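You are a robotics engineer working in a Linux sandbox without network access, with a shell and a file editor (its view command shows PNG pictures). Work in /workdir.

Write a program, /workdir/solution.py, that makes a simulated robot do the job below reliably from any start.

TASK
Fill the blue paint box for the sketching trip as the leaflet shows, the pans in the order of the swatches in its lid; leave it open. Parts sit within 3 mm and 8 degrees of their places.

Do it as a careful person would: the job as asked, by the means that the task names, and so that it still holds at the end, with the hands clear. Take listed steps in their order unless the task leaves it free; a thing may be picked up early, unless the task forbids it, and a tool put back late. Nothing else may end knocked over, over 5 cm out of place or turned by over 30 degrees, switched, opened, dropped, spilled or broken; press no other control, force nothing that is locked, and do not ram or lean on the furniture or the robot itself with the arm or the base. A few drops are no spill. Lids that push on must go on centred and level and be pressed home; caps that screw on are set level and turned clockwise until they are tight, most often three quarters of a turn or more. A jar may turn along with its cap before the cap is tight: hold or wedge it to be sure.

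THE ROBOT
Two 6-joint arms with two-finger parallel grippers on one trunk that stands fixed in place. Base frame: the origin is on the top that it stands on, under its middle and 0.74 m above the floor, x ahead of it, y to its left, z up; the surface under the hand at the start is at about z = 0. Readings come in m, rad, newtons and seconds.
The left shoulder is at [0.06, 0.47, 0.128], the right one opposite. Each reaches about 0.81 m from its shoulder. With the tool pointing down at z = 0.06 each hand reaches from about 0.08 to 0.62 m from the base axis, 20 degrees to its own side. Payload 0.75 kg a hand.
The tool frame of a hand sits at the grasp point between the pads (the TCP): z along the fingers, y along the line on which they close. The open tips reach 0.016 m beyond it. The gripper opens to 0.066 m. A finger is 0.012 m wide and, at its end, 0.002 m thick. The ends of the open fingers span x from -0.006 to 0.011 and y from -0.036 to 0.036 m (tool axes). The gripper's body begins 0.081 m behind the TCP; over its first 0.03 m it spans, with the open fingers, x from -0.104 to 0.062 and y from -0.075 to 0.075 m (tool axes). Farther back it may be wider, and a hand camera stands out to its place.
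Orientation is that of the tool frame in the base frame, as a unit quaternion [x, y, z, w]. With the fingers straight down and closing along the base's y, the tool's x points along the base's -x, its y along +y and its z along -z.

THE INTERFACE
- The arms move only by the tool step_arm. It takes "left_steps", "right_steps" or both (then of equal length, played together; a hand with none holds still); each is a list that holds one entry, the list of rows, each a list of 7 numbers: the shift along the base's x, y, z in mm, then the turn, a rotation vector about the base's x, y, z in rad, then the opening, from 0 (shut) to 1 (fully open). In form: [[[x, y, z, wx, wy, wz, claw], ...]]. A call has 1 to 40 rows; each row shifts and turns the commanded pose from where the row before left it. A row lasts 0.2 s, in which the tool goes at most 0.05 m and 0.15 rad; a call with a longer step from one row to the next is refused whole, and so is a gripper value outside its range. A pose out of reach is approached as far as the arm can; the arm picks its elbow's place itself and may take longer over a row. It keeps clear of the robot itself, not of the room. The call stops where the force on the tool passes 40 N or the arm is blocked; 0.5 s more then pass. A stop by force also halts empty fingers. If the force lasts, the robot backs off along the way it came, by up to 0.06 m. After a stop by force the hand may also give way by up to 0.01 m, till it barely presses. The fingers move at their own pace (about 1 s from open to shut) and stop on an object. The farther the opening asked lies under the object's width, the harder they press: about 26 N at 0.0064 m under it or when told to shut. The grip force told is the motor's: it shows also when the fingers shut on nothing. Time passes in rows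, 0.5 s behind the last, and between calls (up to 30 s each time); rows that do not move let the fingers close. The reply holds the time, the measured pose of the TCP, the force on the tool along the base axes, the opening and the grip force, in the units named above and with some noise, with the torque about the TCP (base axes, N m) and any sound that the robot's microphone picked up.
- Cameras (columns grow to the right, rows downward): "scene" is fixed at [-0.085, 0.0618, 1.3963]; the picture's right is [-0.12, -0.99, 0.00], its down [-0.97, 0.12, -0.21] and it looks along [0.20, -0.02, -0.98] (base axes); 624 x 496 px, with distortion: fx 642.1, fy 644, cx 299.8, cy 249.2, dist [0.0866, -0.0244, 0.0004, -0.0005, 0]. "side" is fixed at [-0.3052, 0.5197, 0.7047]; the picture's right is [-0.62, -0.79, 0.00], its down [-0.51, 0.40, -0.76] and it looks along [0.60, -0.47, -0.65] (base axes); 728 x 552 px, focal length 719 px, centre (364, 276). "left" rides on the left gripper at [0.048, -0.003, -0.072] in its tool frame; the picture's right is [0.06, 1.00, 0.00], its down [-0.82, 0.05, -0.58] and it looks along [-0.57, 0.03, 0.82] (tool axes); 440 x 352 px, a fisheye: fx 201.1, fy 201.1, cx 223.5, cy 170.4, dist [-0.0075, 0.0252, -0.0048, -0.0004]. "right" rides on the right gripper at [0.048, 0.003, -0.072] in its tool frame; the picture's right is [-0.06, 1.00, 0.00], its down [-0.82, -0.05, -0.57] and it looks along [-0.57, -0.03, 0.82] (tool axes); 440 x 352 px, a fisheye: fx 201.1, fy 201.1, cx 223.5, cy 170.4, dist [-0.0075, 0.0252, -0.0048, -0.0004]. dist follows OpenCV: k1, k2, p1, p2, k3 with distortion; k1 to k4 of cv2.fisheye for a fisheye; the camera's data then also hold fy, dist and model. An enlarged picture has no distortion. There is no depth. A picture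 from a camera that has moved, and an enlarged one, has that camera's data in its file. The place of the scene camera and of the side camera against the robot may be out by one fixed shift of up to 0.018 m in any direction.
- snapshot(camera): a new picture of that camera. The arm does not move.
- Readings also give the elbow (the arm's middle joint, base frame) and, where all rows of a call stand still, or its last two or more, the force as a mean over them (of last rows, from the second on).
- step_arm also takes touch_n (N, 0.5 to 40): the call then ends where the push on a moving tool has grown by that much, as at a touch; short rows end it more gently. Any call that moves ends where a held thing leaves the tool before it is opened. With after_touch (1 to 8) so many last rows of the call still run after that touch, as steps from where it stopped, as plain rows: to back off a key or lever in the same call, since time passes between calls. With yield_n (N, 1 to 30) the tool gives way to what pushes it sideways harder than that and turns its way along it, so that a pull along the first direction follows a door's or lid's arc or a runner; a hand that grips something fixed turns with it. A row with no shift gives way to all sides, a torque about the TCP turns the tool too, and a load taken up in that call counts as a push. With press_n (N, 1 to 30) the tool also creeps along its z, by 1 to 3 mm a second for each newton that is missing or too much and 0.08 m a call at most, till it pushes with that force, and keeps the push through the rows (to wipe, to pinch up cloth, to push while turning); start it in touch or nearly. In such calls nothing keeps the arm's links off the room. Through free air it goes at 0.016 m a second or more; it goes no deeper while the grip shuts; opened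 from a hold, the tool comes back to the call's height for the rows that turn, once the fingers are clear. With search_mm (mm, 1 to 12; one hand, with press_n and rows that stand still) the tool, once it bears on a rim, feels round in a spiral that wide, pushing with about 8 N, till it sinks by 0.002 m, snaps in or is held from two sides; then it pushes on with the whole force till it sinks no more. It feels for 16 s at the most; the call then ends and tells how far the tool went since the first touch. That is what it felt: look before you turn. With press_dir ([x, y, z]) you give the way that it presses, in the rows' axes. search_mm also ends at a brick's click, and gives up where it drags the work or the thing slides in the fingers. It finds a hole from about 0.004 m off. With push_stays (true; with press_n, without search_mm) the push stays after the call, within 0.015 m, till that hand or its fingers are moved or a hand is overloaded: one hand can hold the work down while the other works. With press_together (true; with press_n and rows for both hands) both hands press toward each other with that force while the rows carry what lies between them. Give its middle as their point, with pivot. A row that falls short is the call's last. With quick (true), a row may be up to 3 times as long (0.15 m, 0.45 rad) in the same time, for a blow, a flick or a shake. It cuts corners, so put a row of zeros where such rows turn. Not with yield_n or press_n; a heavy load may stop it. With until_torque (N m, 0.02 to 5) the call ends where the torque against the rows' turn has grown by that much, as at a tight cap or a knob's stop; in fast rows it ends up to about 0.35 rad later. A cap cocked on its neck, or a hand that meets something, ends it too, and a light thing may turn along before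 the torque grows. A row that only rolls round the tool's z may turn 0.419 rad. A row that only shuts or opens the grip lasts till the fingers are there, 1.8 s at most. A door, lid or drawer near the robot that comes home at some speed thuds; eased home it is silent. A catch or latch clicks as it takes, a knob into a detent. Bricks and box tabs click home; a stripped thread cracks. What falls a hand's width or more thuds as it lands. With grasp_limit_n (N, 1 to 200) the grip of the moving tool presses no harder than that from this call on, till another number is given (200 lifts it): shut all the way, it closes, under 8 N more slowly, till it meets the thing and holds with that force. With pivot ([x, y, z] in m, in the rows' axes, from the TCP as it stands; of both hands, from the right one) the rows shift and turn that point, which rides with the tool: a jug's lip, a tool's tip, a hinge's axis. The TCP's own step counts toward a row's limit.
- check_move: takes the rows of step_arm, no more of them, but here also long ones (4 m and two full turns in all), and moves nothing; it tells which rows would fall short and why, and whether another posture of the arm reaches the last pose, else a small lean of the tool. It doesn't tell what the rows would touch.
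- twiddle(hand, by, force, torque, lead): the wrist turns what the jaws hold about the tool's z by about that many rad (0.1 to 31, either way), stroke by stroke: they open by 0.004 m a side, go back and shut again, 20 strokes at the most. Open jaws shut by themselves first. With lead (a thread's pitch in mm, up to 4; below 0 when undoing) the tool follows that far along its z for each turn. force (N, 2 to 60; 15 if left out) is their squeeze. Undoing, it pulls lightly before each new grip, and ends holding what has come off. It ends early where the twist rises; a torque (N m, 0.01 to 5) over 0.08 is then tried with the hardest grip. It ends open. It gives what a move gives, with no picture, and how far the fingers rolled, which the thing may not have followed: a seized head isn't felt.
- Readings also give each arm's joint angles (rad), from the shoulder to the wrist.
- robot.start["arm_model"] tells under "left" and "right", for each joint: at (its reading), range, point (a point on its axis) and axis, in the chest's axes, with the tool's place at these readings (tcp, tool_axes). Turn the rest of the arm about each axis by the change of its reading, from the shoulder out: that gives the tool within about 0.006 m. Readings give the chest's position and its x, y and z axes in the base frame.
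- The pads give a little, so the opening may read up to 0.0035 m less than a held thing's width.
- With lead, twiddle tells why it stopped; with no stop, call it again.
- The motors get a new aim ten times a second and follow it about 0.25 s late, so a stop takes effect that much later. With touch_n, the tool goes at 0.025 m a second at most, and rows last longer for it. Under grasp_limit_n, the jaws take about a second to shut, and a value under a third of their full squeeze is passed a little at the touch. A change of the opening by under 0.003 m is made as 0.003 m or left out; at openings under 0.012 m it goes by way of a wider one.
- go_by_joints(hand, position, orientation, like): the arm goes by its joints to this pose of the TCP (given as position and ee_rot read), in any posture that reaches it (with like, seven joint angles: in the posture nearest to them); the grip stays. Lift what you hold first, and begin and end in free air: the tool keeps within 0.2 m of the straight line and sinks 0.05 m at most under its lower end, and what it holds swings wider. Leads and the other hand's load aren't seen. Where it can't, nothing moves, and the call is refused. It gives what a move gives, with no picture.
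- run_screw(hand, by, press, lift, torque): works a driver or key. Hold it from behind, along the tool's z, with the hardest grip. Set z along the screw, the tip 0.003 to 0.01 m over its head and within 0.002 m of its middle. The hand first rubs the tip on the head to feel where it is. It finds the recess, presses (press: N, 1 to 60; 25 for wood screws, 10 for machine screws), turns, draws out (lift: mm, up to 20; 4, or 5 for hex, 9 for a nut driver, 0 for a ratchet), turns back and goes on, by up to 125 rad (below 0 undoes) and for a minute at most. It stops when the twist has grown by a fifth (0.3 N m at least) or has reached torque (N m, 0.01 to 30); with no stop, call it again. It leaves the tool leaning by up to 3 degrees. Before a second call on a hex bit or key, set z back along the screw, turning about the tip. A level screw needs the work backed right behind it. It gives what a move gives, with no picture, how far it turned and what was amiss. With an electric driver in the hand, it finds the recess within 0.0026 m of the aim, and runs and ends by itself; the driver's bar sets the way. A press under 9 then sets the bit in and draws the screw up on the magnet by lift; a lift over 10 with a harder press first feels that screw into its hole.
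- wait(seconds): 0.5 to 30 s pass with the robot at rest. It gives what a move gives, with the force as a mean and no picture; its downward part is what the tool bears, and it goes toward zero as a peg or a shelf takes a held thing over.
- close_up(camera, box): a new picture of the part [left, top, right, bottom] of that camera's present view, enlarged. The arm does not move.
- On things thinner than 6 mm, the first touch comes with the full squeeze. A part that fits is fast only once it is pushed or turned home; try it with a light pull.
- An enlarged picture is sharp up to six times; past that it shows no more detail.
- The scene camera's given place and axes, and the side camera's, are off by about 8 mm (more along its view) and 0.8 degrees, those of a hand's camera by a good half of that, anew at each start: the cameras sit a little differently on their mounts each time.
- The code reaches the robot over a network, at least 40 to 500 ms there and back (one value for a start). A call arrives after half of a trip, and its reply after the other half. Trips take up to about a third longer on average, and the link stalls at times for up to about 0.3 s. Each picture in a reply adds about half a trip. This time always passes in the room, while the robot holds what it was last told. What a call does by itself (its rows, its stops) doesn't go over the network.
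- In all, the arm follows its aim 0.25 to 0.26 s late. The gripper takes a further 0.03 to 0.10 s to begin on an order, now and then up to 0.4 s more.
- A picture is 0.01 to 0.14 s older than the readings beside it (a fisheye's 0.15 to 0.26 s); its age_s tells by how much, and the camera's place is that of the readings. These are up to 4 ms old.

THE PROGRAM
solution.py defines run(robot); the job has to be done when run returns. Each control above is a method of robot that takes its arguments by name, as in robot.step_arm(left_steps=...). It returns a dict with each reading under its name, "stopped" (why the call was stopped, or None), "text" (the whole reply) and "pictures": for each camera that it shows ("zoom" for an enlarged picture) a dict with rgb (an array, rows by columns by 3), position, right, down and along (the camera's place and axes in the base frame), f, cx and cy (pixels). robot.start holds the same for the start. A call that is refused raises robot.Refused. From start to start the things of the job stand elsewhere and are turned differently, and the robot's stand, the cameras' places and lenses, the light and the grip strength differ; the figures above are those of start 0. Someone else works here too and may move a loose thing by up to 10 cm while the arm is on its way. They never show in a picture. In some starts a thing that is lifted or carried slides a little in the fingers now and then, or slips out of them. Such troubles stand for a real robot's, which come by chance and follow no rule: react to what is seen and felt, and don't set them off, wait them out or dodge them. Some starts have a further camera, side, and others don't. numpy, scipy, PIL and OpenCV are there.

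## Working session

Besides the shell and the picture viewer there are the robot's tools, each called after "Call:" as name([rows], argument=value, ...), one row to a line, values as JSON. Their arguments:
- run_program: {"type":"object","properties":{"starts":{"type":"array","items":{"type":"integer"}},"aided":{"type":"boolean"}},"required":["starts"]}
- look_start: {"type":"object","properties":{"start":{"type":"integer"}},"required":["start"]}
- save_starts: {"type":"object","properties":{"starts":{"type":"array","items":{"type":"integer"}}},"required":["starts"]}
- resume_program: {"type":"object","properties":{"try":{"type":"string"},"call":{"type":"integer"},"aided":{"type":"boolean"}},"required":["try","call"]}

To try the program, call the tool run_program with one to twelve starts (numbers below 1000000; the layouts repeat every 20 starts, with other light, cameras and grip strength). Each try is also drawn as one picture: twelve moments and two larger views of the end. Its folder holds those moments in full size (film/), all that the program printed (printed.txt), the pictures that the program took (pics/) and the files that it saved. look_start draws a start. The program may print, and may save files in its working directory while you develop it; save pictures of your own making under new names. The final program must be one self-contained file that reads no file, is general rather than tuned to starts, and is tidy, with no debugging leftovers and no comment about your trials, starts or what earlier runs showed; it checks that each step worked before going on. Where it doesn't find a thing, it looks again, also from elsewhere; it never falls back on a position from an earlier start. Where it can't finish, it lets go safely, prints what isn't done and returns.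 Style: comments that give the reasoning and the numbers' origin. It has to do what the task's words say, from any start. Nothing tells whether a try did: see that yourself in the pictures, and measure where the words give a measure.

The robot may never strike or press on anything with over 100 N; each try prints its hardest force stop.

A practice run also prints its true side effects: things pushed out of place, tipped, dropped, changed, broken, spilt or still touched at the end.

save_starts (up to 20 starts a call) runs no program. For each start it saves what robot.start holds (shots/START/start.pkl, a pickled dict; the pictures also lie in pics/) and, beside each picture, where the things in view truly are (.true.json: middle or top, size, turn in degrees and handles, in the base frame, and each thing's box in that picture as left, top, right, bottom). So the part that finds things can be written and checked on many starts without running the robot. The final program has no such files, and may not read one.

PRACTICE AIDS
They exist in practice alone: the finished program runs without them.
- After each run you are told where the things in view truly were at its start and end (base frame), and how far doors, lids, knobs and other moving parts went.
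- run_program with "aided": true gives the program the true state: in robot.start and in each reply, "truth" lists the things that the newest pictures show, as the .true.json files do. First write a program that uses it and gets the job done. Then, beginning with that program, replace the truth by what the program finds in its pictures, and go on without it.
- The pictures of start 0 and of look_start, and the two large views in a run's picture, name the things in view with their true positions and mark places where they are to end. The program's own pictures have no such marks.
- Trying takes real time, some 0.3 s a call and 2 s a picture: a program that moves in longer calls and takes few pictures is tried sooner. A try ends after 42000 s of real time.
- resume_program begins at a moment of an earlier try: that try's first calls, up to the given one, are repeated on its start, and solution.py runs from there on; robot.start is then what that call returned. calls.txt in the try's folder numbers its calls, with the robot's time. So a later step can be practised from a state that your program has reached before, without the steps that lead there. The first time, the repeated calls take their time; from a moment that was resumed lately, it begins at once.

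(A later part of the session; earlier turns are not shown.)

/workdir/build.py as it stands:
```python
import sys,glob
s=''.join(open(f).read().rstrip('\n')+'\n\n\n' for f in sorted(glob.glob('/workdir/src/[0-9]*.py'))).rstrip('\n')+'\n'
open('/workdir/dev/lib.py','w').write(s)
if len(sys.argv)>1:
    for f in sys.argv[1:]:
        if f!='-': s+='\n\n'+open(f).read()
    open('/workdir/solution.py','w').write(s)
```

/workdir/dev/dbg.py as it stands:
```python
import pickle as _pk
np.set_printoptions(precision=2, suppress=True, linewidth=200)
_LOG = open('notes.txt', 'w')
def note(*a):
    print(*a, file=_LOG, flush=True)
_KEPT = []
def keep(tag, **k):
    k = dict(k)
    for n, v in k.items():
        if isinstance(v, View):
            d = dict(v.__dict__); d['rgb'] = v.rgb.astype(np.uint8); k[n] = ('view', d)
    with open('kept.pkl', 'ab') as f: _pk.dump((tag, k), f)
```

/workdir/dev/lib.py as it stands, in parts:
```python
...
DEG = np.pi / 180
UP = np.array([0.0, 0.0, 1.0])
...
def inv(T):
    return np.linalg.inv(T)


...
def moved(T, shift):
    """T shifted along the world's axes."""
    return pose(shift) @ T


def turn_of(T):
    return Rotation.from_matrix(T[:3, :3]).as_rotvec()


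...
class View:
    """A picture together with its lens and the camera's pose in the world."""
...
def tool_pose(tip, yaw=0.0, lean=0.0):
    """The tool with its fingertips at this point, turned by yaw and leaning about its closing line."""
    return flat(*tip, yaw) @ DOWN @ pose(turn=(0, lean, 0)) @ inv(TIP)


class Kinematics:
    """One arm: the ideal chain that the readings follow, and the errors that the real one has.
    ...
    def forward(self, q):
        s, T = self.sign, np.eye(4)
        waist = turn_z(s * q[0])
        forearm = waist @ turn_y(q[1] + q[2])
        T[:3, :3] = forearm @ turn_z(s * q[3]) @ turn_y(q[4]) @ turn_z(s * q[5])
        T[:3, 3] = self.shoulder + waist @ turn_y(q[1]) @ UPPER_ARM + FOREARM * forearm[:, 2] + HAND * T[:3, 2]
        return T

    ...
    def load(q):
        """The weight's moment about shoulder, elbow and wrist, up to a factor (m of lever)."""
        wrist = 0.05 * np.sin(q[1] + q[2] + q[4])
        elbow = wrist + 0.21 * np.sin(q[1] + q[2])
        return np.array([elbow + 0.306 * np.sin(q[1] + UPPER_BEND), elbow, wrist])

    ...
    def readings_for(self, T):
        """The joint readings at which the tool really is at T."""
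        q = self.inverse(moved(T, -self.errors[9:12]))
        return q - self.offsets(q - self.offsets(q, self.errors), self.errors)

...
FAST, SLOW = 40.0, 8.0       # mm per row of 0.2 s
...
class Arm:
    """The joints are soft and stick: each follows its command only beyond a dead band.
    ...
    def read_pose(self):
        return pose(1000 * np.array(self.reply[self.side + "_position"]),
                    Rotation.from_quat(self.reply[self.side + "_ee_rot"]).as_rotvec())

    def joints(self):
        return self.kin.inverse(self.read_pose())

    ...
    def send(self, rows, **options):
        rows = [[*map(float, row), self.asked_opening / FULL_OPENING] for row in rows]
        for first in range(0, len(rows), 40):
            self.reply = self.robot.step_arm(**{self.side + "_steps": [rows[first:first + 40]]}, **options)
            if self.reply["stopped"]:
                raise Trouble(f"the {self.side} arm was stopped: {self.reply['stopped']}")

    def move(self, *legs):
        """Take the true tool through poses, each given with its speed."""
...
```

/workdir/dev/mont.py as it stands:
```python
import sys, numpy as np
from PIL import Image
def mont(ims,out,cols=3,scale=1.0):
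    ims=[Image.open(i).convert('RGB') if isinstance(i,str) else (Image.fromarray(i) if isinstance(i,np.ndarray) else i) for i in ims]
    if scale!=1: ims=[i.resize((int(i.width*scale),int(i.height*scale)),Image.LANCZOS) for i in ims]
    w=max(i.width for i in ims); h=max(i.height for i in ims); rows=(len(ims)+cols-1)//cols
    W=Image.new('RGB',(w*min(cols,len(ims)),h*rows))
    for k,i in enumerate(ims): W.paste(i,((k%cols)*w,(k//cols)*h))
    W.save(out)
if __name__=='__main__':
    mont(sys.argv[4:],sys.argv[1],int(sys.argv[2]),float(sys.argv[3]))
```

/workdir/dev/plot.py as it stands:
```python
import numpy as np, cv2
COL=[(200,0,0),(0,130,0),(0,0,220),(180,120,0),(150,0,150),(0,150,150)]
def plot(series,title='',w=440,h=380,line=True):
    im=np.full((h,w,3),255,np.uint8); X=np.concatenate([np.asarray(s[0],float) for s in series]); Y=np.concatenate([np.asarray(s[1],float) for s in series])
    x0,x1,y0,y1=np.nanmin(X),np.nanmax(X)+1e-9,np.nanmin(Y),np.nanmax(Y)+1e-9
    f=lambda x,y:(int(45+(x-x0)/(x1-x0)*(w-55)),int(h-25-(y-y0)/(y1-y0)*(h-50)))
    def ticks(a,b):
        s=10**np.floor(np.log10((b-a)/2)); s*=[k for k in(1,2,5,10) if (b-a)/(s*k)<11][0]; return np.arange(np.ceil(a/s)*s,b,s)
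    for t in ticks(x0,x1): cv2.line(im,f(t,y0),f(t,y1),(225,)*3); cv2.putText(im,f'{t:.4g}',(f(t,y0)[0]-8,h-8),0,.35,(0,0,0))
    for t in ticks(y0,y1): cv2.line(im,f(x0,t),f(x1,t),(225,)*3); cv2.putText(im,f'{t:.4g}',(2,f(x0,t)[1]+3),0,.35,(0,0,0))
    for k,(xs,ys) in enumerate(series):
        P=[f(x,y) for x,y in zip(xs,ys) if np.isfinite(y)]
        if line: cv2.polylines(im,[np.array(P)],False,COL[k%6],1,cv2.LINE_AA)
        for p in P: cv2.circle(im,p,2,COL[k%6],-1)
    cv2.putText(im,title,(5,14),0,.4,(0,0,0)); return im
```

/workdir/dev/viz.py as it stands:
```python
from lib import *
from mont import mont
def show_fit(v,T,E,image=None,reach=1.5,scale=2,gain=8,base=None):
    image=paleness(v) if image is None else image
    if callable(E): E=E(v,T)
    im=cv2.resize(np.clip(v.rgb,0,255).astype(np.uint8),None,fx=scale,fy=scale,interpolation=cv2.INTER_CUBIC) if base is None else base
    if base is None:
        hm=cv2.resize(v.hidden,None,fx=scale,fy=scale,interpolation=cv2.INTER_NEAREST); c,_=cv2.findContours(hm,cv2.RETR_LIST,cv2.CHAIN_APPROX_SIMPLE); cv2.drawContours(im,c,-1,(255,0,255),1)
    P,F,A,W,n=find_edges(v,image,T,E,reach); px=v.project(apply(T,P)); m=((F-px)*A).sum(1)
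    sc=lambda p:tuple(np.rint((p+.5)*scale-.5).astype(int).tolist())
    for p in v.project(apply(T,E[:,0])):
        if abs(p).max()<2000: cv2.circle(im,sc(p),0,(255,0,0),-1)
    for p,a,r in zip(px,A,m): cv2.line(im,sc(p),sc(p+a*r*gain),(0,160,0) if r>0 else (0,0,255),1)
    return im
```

```bash
cd /workdir; cat runs/009_start1/notes.txt; grep -A1 calibrated runs/009_start3/notes.txt; grep -v '^cal' runs/009_start3/notes.txt | head -50
```

```text
cal left True 0.91 1.0 1078
cal left True 0.9 1.0 1136
cal left True 0.95 1.0 1046
cal left True 0.98 1.0 1104
cal left True 0.96 1.0 1160
cal left True 0.99 0.99 952
cal left True 0.98 1.0 997
cal left True 0.96 1.0 1077
cal left True 0.9 1.0 1158
calibrated left [1.4  0.81 1.49 0.89 0.69 1.33 0.86 1.28 0.83] [ 0.03  0.04  0.    0.    0.   -0.  ] [ 13.39  -5.84  -0.58  -5.99 -19.29  -1.9    6.49  -5.37  -0.93  35.09 -11.82   0.29  -0.06  -0.33  -0.02   0.22   5.23   0.48]
cal right False 0.8 0.99 1046
cal right True 0.71 1.0 1140
cal right True 0.81 0.99 1041
cal right True 0.88 0.98 1096
cal right True 0.75 0.97 1128
cal right True 0.78 0.98 955
cal right True 0.85 0.99 1009
cal right True 0.88 0.99 1070
cal right True 0.87 1.0 1160
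calibrated right [0.32 0.47 0.84 0.39 0.37 0.4  0.46 0.45 0.39] [0. 0. 0. 0. 0. 0.] [ 11.24   5.32  -5.28 -58.04  15.57  -9.15   0.6    5.02   1.68  31.73  -9.52  -0.83  -0.05  -0.12   0.07   0.69  -3.1   -0.07]
pan landed [-1.91 -0.6  -4.27 -4.03 -6.92  0.6 ]
   settled [ 0.36  1.91  0.97 -6.06 -0.88  0.66]
   down [-0.04 -1.35 -1.92  3.87 -0.43 -0.81]
   grip 29.4 10.6 145.3
   up [-0.44  2.35  1.97 -2.09 -0.78 -1.15] 29.4
   down [-1.08 -1.11 -2.21 -4.13 -0.66 -0.99]
   open 40.300000000000004 152.1
pan landed [-1.22 -2.38 -4.11  7.86  0.96  2.57]
   settled [ 0.52 -0.69 -0.49  4.   -4.72  0.67]
   down [-2.13 -1.97 -3.14  5.93 -6.35 -4.79]
   grip 29.4 9.8 166.3
   up [ 2.19  1.37  2.79 -4.08  3.31 -1.17] 29.4
   down [-0.25 -2.1  -4.37  7.91 -2.55  1.01]
   open 40.300000000000004 173.1
pan landed [ 1.65 -4.02 -6.87 10.15  1.24 -6.13]
   settled [ 0.61  0.17 -0.02  0.6  -1.96  4.13]
   down [-0.17 -1.22 -1.98  6.19  0.26  4.67]
   grip 29.4 10.0 187.8
   up [-1.32  2.83  1.23 -2.65  1.14 -0.13] 29.4
   down [-0.8  -2.37 -3.08  1.79  0.77 -1.85]
   open 40.300000000000004 194.6
cup landed [-1.17 -3.29 -1.52  9.71 -3.99  1.36]
   settled [-0.    1.07 -1.51 -2.58 -8.23  5.02]
   down [ 0.5  -0.69  0.51  2.41  0.33 -0.43]
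   grip 35.8 4.2 215.6
   up [ 0.86  0.14  1.31  2.77  8.83 -2.54] 35.8
   down [-1.04  0.99 -3.16 -2.34 -0.56  3.59]
   open 45.8 221.8
blotting block landed [ 0.27 -0.82 -2.36 -4.12 -1.13 -8.5 ]
   settled [ 0.43  0.02  0.29  1.16 -2.7   3.81]
   down [-0.98  0.03 -1.3  -3.72 -0.45  1.98]
   grip 33.9 6.2 241.7
   up [ 0.54 -0.48  0.8   2.38  4.81  0.31] 33.9
   down [-1.28  1.41 -2.55 -0.78 -3.09 -0.41]
   open 49.9 247.9
eraser landed [ 0.64  1.47 -1.83 -6.72  1.24 -0.78]
   settled [-0.33 -1.73  0.21  0.25  0.64 -1.02]
   down [-3.19 -0.2  -1.51 -2.71 -4.99 -4.43]
   grip 34.9 11.2 265.8
   up [ 2.07  0.1   1.31 -0.13  3.34 -5.48] 34.9
   down [-0.79  1.61 -3.73 -2.98 -2.2   6.33]
   open 46.1 271.8
pen landed [ 1.97 -0.6  -3.53 -4.81 -9.14 -8.74]
   settled [-0.24  0.41 -0.82 -1.9   3.49 -1.5 ]
brush landed [ -2.19  -1.05  -3.87   1.89  -5.05 -11.7 ]
   settled [ 0.21  0.35  0.01 -1.86 -0.19 -2.26]
calibrated left [0.57 0.28 0.72 0.76 0.62 0.63 0.39 0.7  0.47] [ 0.04  0.08  0.    0.    0.   -0.  ] [-26.71  -7.26   2.97  64.48  20.06  67.61   7.65  -5.69  -1.63   2.15  13.65  -0.03   0.38   0.08  -0.03  -4.27  -9.1   -1.83]
cal right True 0.57 0.99 992
--
calibrated right [0.25 0.55 0.26 0.44 0.21 0.42 0.4  0.48] [-0.  0.  0.  0.  0. -0.] [ 10.29  -0.    -3.45  -6.38 -40.94   7.29   1.88  -2.21  -0.26  -2.69  10.08  -0.13   0.24   0.24  -0.11  -2.95   5.18  -0.13]
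skip pan
skip pan
skip pan
pan landed [ -0.24   0.67   0.84  -5.85 -13.77   0.5 ]
   settled [-0.52 -0.16 -0.06 -1.08  2.15  0.38]
   down [-0.4  -1.12 -2.94  4.21  0.23 -4.92]
   grip 29.6 11.3 134.6
   up [ 1.05  2.16  2.94 -2.26 -0.76  2.54] 29.6
   down [ 0.56 -1.42 -3.12  2.45 -2.84  6.81]
   open 39.5 139.7
cup landed [-0.13 -0.7  -2.52  8.47 -8.19 -8.34]
   settled [-1.46 -1.41  0.37  4.64  1.44  1.78]
   down [ 0.17 -0.13 -1.3  -1.44  0.21  5.18]
   grip 35.0 9.1 162.3
   up [ 1.03 -2.29  0.69  4.55 -0.11 -0.44] 35.0
   down [-1.23  2.85 -2.14 -1.41 -2.11 -2.66]
   open 46.0 168.1
blotting block landed [ -1.74  -2.31   0.67 -19.59  -0.4    7.77]
   settled [ 0.45  0.41 -0.1   0.36  0.48  0.24]
   down [-1.65 -0.54 -3.38 12.39 -3.26 -2.  ]
   grip 35.0 4.7 188.5
   up [ 0.81  0.54  2.75 -3.01  2.67  1.15] 33.6
   down [ 0.18 -2.43 -4.61  2.54 -3.35 -0.02]
   open 49.6 194.2
eraser landed [  1.69   0.48  -3.3    7.87 -23.35   4.86]
   settled [-0.17 -0.14  0.09 -1.49  3.84  2.27]
   down [ 1.14 -2.66 -1.29 -1.46  5.76 -4.22]
   grip 34.6 11.5 211.6
   up [ 0.01  0.2   4.11 -2.7  -8.27  4.19] 34.6
   down [ 0.88 -0.2  -5.12  2.37  6.09  4.  ]
   open 46.5 217.4
pen landed [ 1.16  1.96 -6.84 10.79 11.21  3.62]
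   settled [-0.38 -0.78  1.03 -0.3  -1.83  3.14]
brush landed [ 0.27  1.79 -1.84 -9.07  1.93  0.6 ]
   settled [-0.63  0.18  0.03 -2.96 -3.27 -7.88]
```

```bash
cd /workdir/dev && cat >> viz.py <<'E'
import pickle
def kept(run):
    out=[]
    with open(f'/workdir/runs/{run}/kept.pkl','rb') as f:
        while True:
            try: tag,k=pickle.load(f)
            except EOFError: return out
            for n,v in k.items():
                if isinstance(v,tuple) and len(v)==2 and isinstance(v[0],str) and v[0]=='view':
                    o=View.__new__(View); o.__dict__.update(v[1]); o.rgb=o.rgb.astype(np.float32); k[n]=o
            k['tag']=tag; out.append(k)
E
python3 - <<'E'
from viz import *
K=kept('009_start1'); print([(k['tag'],k['name'],int(k['view'].focal[0])) for k in K])
mont([k['view'].rgb.astype(np.uint8) for k in K[:6]+K[9:]],'m.png',5,.85)
E
```

```text
[('hover', 'pan', 935), ('down', 'pan', 716), ('held', 'pan', 715), ('hover', 'pan', 948), ('down', 'pan', 713), ('held', 'pan', 700), ('hover', 'pan', 945), ('down', 'pan', 716), ('held', 'pan', 701), ('hover', 'cup', 761), ('down', 'cup', 534), ('held', 'cup', 521), ('hover', 'blotting block', 735), ('down', 'blotting block', 537), ('held', 'blotting block', 533), ('hover', 'eraser', 822), ('down', 'eraser', 603), ('held', 'eraser', 600), ('hover', 'pen', 446), ('hover', 'pen', 425), ('hover', 'brush', 447), ('hover', 'brush', 426)]
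```

View /workdir/dev/m.png

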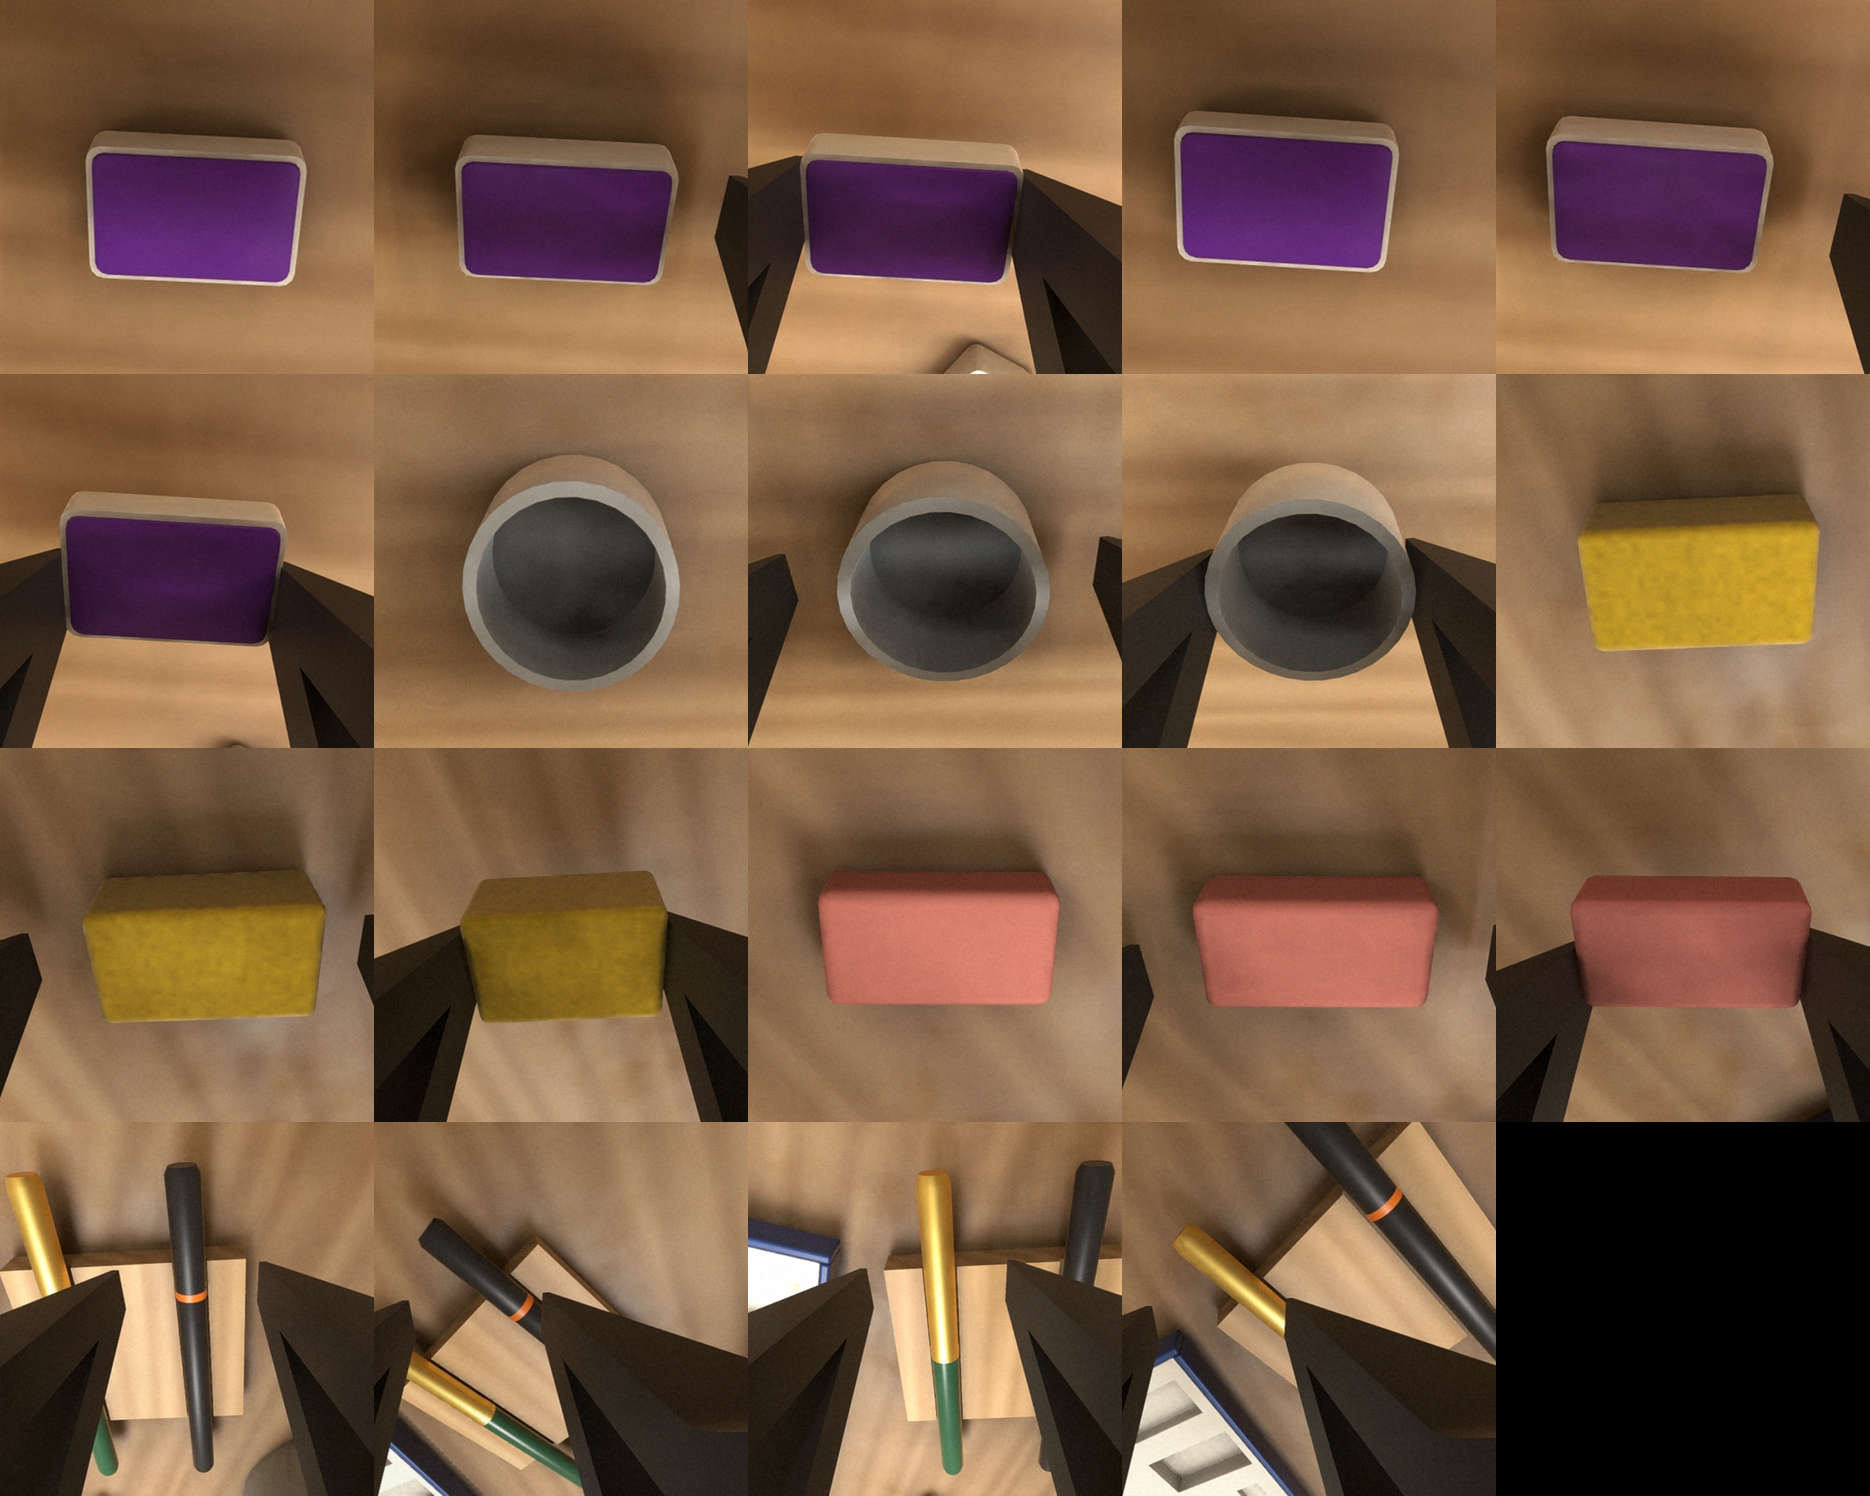

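```bash
cd /workdir
cat > dev/exp2.py <<'E'
def run(robot):
    out = []
    arms = [Arm(robot, s) for s in ('left', 'right')]
    for a in arms: a.move((tool_pose((240, -500 * a.kin.sign, 260)), FAST))
    for a, (r, az, yaw, lean) in zip(arms * 2, ((600, -62, -90, -15), (500, 55, 90, 0), (330, -40, 20, 0), (230, 30, -40, 10))):
        p = a.kin.shoulder + r * np.array([np.cos(az * DEG), np.sin(az * DEG), 0]); p[2] = 100
        T = tool_pose(p, yaw * DEG, lean * DEG * (1 if a.side == 'left' else 1))
        if a.kin.readings_for(T)[2] < .5: T = tool_pose(p, yaw * DEG, -lean * DEG)
        a.move((moved(T, UP * 40), FAST), (T, SLOW))
        q0 = a.joints(); c = a.kin.forward(q0); log = []
        amp = np.array([12, 34, 16, 14, 14, 14]) * 1e-3; per = np.array([31, 37, 23, 19, 27, 17])
        for k in range(80):
            d = amp * (2 / np.pi) * np.arcsin(np.sin(2 * np.pi * k / per)); n = a.kin.forward(q0 + d)
            a.send([np.r_[n[:3, 3] - c[:3, 3], turn_of(n @ inv(c))]]); c = n
            log.append((d, a.joints() - q0, np.array(a.reply[a.side + '_joint angles'])[[0, 1, 3, 4, 5, 6]] - q0, a.read_pose()))
        out.append((a.side, q0, a.kin.load(q0), log))
        a.move((tool_pose((240, -500 * a.kin.sign, 260)), FAST))
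    _pk.dump(out, open('id.pkl', 'wb'))
E
python3 build.py dev/dbg.py dev/exp2.py
```

```text
(no output)
```

Call:
run_program(starts=[1,3,8], aided=true)

```text
start 1: the program ran to its end; ended at 354 s after 330 calls; force stops 0; side effects: none; picture: runs/010_start1/film.png
truly, at the start (base frame, m): blue paint box middle [0.26, 0.01, 0.008], turned -90.0 degrees; large yellow paint pan middle [0.327, 0.333, 0.006], turned -136.0 degrees; large orange paint pan middle [0.25, 0.341, 0.006], turned 18.0 degrees; large red paint pan middle [0.229, 0.405, 0.006], turned 113.0 degrees; large pink paint pan middle [0.318, 0.193, 0.006], turned -74.0 degrees; large purple paint pan middle [0.107, 0.153, 0.006], turned 1.0 degrees; large blue paint pan middle [0.176, 0.376, 0.006], turned -157.0 degrees; large teal paint pan middle [0.273, 0.259, 0.006], turned 37.0 degrees; large green paint pan middle [0.124, 0.054, 0.006], turned 149.0 degrees; large beige paint pan middle [0.409, 0.16, 0.006], turned -15.0 degrees; large brown paint pan middle [0.434, 0.223, 0.006], turned -83.0 degrees; large grey paint pan middle [0.451, 0.303, 0.006], turned -38.0 degrees; large black paint pan middle [0.171, 0.17, 0.006], turned 59.0 degrees; little water cup middle [0.254, -0.298, 0.011], turned 44.0 degrees; little water cup middle [0.339, -0.258, 0.011], turned -120.0 degrees; blotting block middle [0.043, -0.227, 0.01], turned -108.0 degrees
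truly, at the end (base frame, m): blue paint box middle [0.26, 0.01, 0.008], turned -90.0 degrees; large yellow paint pan middle [0.327, 0.333, 0.006], turned -136.0 degrees; large orange paint pan middle [0.25, 0.341, 0.006], turned 18.0 degrees; large red paint pan middle [0.229, 0.405, 0.006], turned 113.0 degrees; large pink paint pan middle [0.318, 0.193, 0.006], turned -74.0 degrees; large purple paint pan middle [0.107, 0.153, 0.006], turned 1.0 degrees; large blue paint pan middle [0.176, 0.376, 0.006], turned -157.0 degrees; large teal paint pan middle [0.273, 0.259, 0.006], turned 37.0 degrees; large green paint pan middle [0.124, 0.054, 0.006], turned 149.0 degrees; large beige paint pan middle [0.409, 0.16, 0.006], turned -15.0 degrees; large brown paint pan middle [0.434, 0.223, 0.006], turned -83.0 degrees; large grey paint pan middle [0.451, 0.303, 0.006], turned -38.0 degrees; large black paint pan middle [0.171, 0.17, 0.006], turned 59.0 degrees; little water cup middle [0.254, -0.298, 0.011], turned 44.0 degrees; little water cup middle [0.339, -0.258, 0.011], turned -120.0 degrees; blotting block middle [0.043, -0.227, 0.01], turned -108.0 degrees

start 3: the program ran to its end; ended at 323 s after 330 calls; force stops 0; side effects: none; picture: runs/010_start3/film.png
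truly, at the start (base frame, m): blue paint box middle [0.31, 0.042, 0.008], turned -89.0 degrees; large yellow paint pan middle [0.248, -0.123, 0.006], turned 30.0 degrees; large orange paint pan middle [0.307, 0.362, 0.006], turned 64.0 degrees; large red paint pan middle [0.235, 0.225, 0.006], turned -135.0 degrees; large pink paint pan middle [0.292, 0.434, 0.006], turned -178.0 degrees; large purple paint pan middle [0.389, 0.214, 0.006], turned -55.0 degrees; large blue paint pan middle [0.456, 0.207, 0.006], turned -22.0 degrees; large teal paint pan middle [0.422, 0.295, 0.006], turned 85.0 degrees; large green paint pan middle [0.491, 0.366, 0.006], turned 63.0 degrees; large beige paint pan middle [0.362, 0.505, 0.006], turned 48.0 degrees; large brown paint pan middle [0.399, 0.454, 0.006], turned -141.0 degrees; large grey paint pan middle [0.303, 0.308, 0.006], turned -28.0 degrees; large black paint pan middle [0.192, 0.075, 0.006], turned -155.0 degrees; little water cup middle [0.087, -0.122, 0.011], turned -71.0 degrees; little water cup middle [0.11, -0.001, 0.011], turned 38.0 degrees; blotting block middle [0.411, -0.115, 0.01], turned -69.0 degrees
truly, at the end (base frame, m): blue paint box middle [0.31, 0.042, 0.008], turned -89.0 degrees; large yellow paint pan middle [0.248, -0.123, 0.006], turned 30.0 degrees; large orange paint pan middle [0.307, 0.362, 0.006], turned 64.0 degrees; large red paint pan middle [0.235, 0.225, 0.006], turned -135.0 degrees; large pink paint pan middle [0.292, 0.434, 0.006], turned -178.0 degrees; large purple paint pan middle [0.389, 0.214, 0.006], turned -55.0 degrees; large blue paint pan middle [0.456, 0.207, 0.006], turned -22.0 degrees; large teal paint pan middle [0.422, 0.295, 0.006], turned 85.0 degrees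; large green paint pan middle [0.491, 0.366, 0.006], turned 63.0 degrees; large beige paint pan middle [0.362, 0.505, 0.006], turned 48.0 degrees; large brown paint pan middle [0.399, 0.454, 0.006], turned -141.0 degrees; large grey paint pan middle [0.303, 0.308, 0.006], turned -28.0 degrees; large black paint pan middle [0.192, 0.075, 0.006], turned -155.0 degrees; little water cup middle [0.087, -0.122, 0.011], turned -71.0 degrees; little water cup middle [0.11, -0.001, 0.011], turned 38.0 degrees; blotting block middle [0.411, -0.115, 0.01], turned -69.0 degrees

start 8: the program ran to its end; ended at 346 s after 330 calls; force stops 0; side effects: none; picture: runs/010_start8/film.png
truly, at the start (base frame, m): blue paint box middle [0.26, -0.04, 0.008], turned -90.0 degrees; large yellow paint pan middle [0.141, 0.069, 0.006], turned -178.0 degrees; large orange paint pan middle [0.098, 0.283, 0.006], turned -74.0 degrees; large red paint pan middle [0.149, 0.271, 0.006], turned -105.0 degrees; large pink paint pan middle [0.279, 0.22, 0.006], turned -3.0 degrees; large purple paint pan middle [0.244, 0.281, 0.006], turned -84.0 degrees; large blue paint pan middle [0.45, 0.224, 0.006], turned 161.0 degrees; large teal paint pan middle [0.289, 0.142, 0.006], turned 95.0 degrees; large green paint pan middle [0.219, 0.224, 0.006], turned 150.0 degrees; large beige paint pan middle [0.092, 0.002, 0.006], turned -55.0 degrees; large brown paint pan middle [0.426, 0.109, 0.006], turned -57.0 degrees; large grey paint pan middle [0.372, 0.113, 0.006], turned 147.0 degrees; large black paint pan middle [0.397, 0.272, 0.006], turned 134.0 degrees; little water cup middle [0.057, -0.31, 0.011], turned 173.0 degrees; little water cup middle [0.405,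 -0.358, 0.011], turned 118.0 degrees; blotting block middle [0.448, -0.455, 0.01], turned -171.0 degrees
truly, at the end (base frame, m): blue paint box middle [0.26, -0.04, 0.008], turned -90.0 degrees; large yellow paint pan middle [0.141, 0.069, 0.006], turned -178.0 degrees; large orange paint pan middle [0.098, 0.283, 0.006], turned -74.0 degrees; large red paint pan middle [0.149, 0.271, 0.006], turned -105.0 degrees; large pink paint pan middle [0.279, 0.22, 0.006], turned -3.0 degrees; large purple paint pan middle [0.244, 0.281, 0.006], turned -84.0 degrees; large blue paint pan middle [0.45, 0.224, 0.006], turned 161.0 degrees; large teal paint pan middle [0.289, 0.142, 0.006], turned 95.0 degrees; large green paint pan middle [0.219, 0.224, 0.006], turned 150.0 degrees; large beige paint pan middle [0.092, 0.002, 0.006], turned -55.0 degrees; large brown paint pan middle [0.426, 0.109, 0.006], turned -57.0 degrees; large grey paint pan middle [0.372, 0.113, 0.006], turned 147.0 degrees; large black paint pan middle [0.397, 0.272, 0.006], turned 134.0 degrees; little water cup middle [0.057, -0.31, 0.011], turned 173.0 degrees; little water cup middle [0.405, -0.358, 0.011], turned 118.0 degrees; blotting block middle [0.448, -0.455, 0.01], turned -171.0 degrees
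```

```bash
cd /workdir/dev; cat > t16.py <<'E'
from viz import *
from plot import plot
np.set_printoptions(precision=1,suppress=True,linewidth=200)
def play(d,b,x0):
    x=x0; o=[]
    for c in d: x=min(max(x,c-b),c+b); o.append(x)
    return np.array(o)
ims=[]
for s in(1,3,8):
    for n,(side,q0,load,log) in enumerate(pickle.load(open(f'../runs/010_start{s}/id.pkl','rb'))):
        D=np.array([l[0] for l in log])*1e3; Q=np.array([l[1] for l in log])*1e3; B=[];S=[]
        for j in range(6):
            best=min(((np.std((Q[:,j]-play(D[:,j],b,0))[28:]),b) for b in np.arange(0,30,.25))); B.append(best[1]); S.append(best[0])
            if s==3 and n in(0,2): ims.append(plot([(D[20:,j],Q[20:,j])],f'{side} j{j}',300,300))
        print(s,side[0],load.round(2).tolist(),'band',np.array(B),'sd',np.array(S))
mont(ims,'m.png',6)
E
python3 t16.py
```

```text
1 l [0.48, 0.22, 0.01] band [ 3.  16.   0.   3.   0.5  3.5] sd [1.2 4.5 7.7 2.2 5.6 2.1]
1 r [0.41, 0.21, -0.0] band [ 3.5 14.8  3.8  2.5  0.8  2.5] sd [1.6 2.7 3.9 2.4 3.3 2.6]
1 l [0.25, 0.2, -0.0] band [ 2.2 10.   6.   2.8  2.2  3. ] sd [1.9 2.6 2.7 2.3 2.2 2.9]
1 r [0.16, 0.19, -0.0] band [2.5 8.5 4.8 3.2 2.8 2.8] sd [2.8 2.9 2.3 2.  2.  3.7]
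3 l [0.48, 0.22, 0.01] band [ 2.5 19.5  0.   3.5  0.   4.2] sd [1.2 2.4 7.3 2.6 5.  2.4]
3 r [0.41, 0.21, -0.0] band [ 2.2 14.   4.   2.5  1.8  2.5] sd [1.2 2.8 3.6 2.  3.6 2.5]
3 l [0.25, 0.19, -0.0] band [ 2.  10.   4.8  2.8  2.   3. ] sd [1.5 1.9 1.7 2.3 2.2 3.2]
3 r [0.16, 0.19, -0.0] band [1.5 6.5 7.  2.2 2.8 1.2] sd [1.9 1.8 2.  2.3 2.2 3.5]
8 l [0.47, 0.22, 0.01] band [ 3.2 18.8  1.8  2.8  1.   3.8] sd [1.  3.7 7.2 2.1 5.2 2.6]
8 r [0.42, 0.21, -0.0] band [ 2.5 14.5  2.8  2.5  1.   2.8] sd [1.3 1.8 2.9 2.6 3.3 2.4]
8 l [0.25, 0.19, -0.0] band [2.5 9.2 6.  3.5 2.  2.5] sd [2.1 1.9 1.5 2.3 2.1 3. ]
8 r [0.16, 0.19, -0.0] band [2.8 7.  5.5 2.8 2.2 3.2] sd [2.3 2.2 2.  1.9 2.2 3.6]
```

View /workdir/dev/m.png

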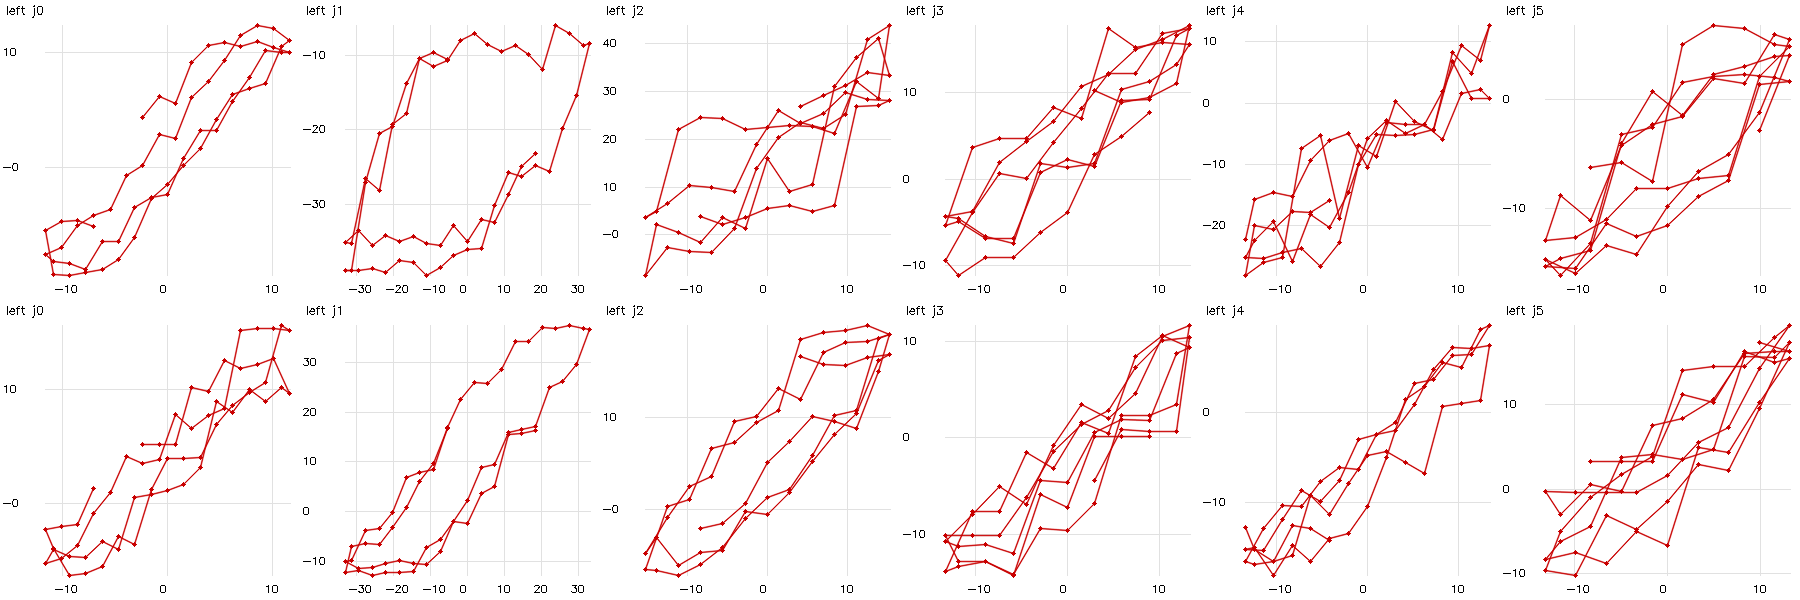

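```bash
cd /workdir/dev; cat > t17.py <<'E'
from viz import *
import itertools
np.set_printoptions(precision=1,suppress=True,linewidth=200)
def play(d,b):
    x=d[0]; o=[]
    for c in d: x=np.minimum(np.maximum(x,c-b),c+b); o.append(x)
    return np.array(o)
SETS=[]
for s in(1,3,8):
    for side,q0,load,log in pickle.load(open(f'../runs/010_start{s}/id.pkl','rb')):
        K=Kinematics(side,np.eye(4)); T0=K.forward(q0); J=np.zeros((6,6))
        for j in range(6):
            T=K.forward(q0+np.eye(6)[j]*1e-5); J[:3,j]=(T[:3,3]-T0[:3,3])/1e-2; J[3:,j]=turn_of(T@inv(T0))/1e-5
        D=np.array([l[0] for l in log]); Q=np.array([l[2] for l in log])
        SETS.append((J,D,Q,np.array([2.5,37*load[0],5.5,2.8,2.2,2.8])*1e-3))
def sim(J,D,tp,tr,w,lam,n=30):
    W=np.diag([1,1,1,w,w,w]); G=(W@J).T@np.linalg.inv(W@J@J.T@W+lam**2*np.eye(6))@W; q=np.zeros(6); prev=np.zeros(6); o=[]
    for d in D:
        for t in((prev+d)/2,d):
            for it in range(n):
                e=J@(t-q)
                if e[:3]@e[:3]<tp*tp and e[3:]@e[3:]<tr*tr: break
                q=q+G@e
        prev=d; o.append(q)
    return np.array(o)
def cost(*p):
    return np.sqrt(np.mean([np.var((Q-play(sim(J,D,*p),b))[28:],0) for J,D,Q,b in SETS],0))*1e3
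R=[(cost(*p),p) for p in itertools.product((1e-4,3e-4,5e-4,1e-3,2e-3),(1e-3,3e-3,5e-3,1e-2,2e-2),(.1,.3,1),(.01,.03,.1))]
R.sort(key=lambda r:(r[0]**2).sum())
for r in R[:10]: print(*r)
print(cost(1e-6,1e-6,1,1e-4))
E
time python3 t17.py
```

```text
[1.8 2.8 5.4 2.2 3.7 2.9] (0.0005, 0.005, 1, 0.01)
[1.8 2.8 5.4 2.2 3.7 2.9] (0.0005, 0.005, 0.3, 0.01)
[1.9 2.7 5.4 2.2 3.7 3. ] (0.0005, 0.01, 1, 0.01)
[1.9 2.7 5.4 2.2 3.7 3. ] (0.0005, 0.02, 1, 0.01)
[1.9 2.7 5.4 2.2 3.7 3. ] (0.0005, 0.01, 0.3, 0.01)
[1.9 2.7 5.4 2.2 3.7 3. ] (0.0005, 0.02, 0.3, 0.01)
[1.8 2.8 5.5 2.2 3.7 2.9] (0.0005, 0.005, 0.1, 0.01)
[1.9 2.7 5.5 2.2 3.7 3. ] (0.0005, 0.01, 0.1, 0.01)
[1.9 2.7 5.5 2.2 3.7 3. ] (0.0005, 0.02, 0.1, 0.01)
[1.9 2.7 5.5 2.2 3.7 3. ] (0.001, 0.005, 1, 0.01)
[1.9 2.9 5.4 2.2 3.7 2.9]
real	0m4.087s
user	0m4.250s
sys	0m0.036s
```

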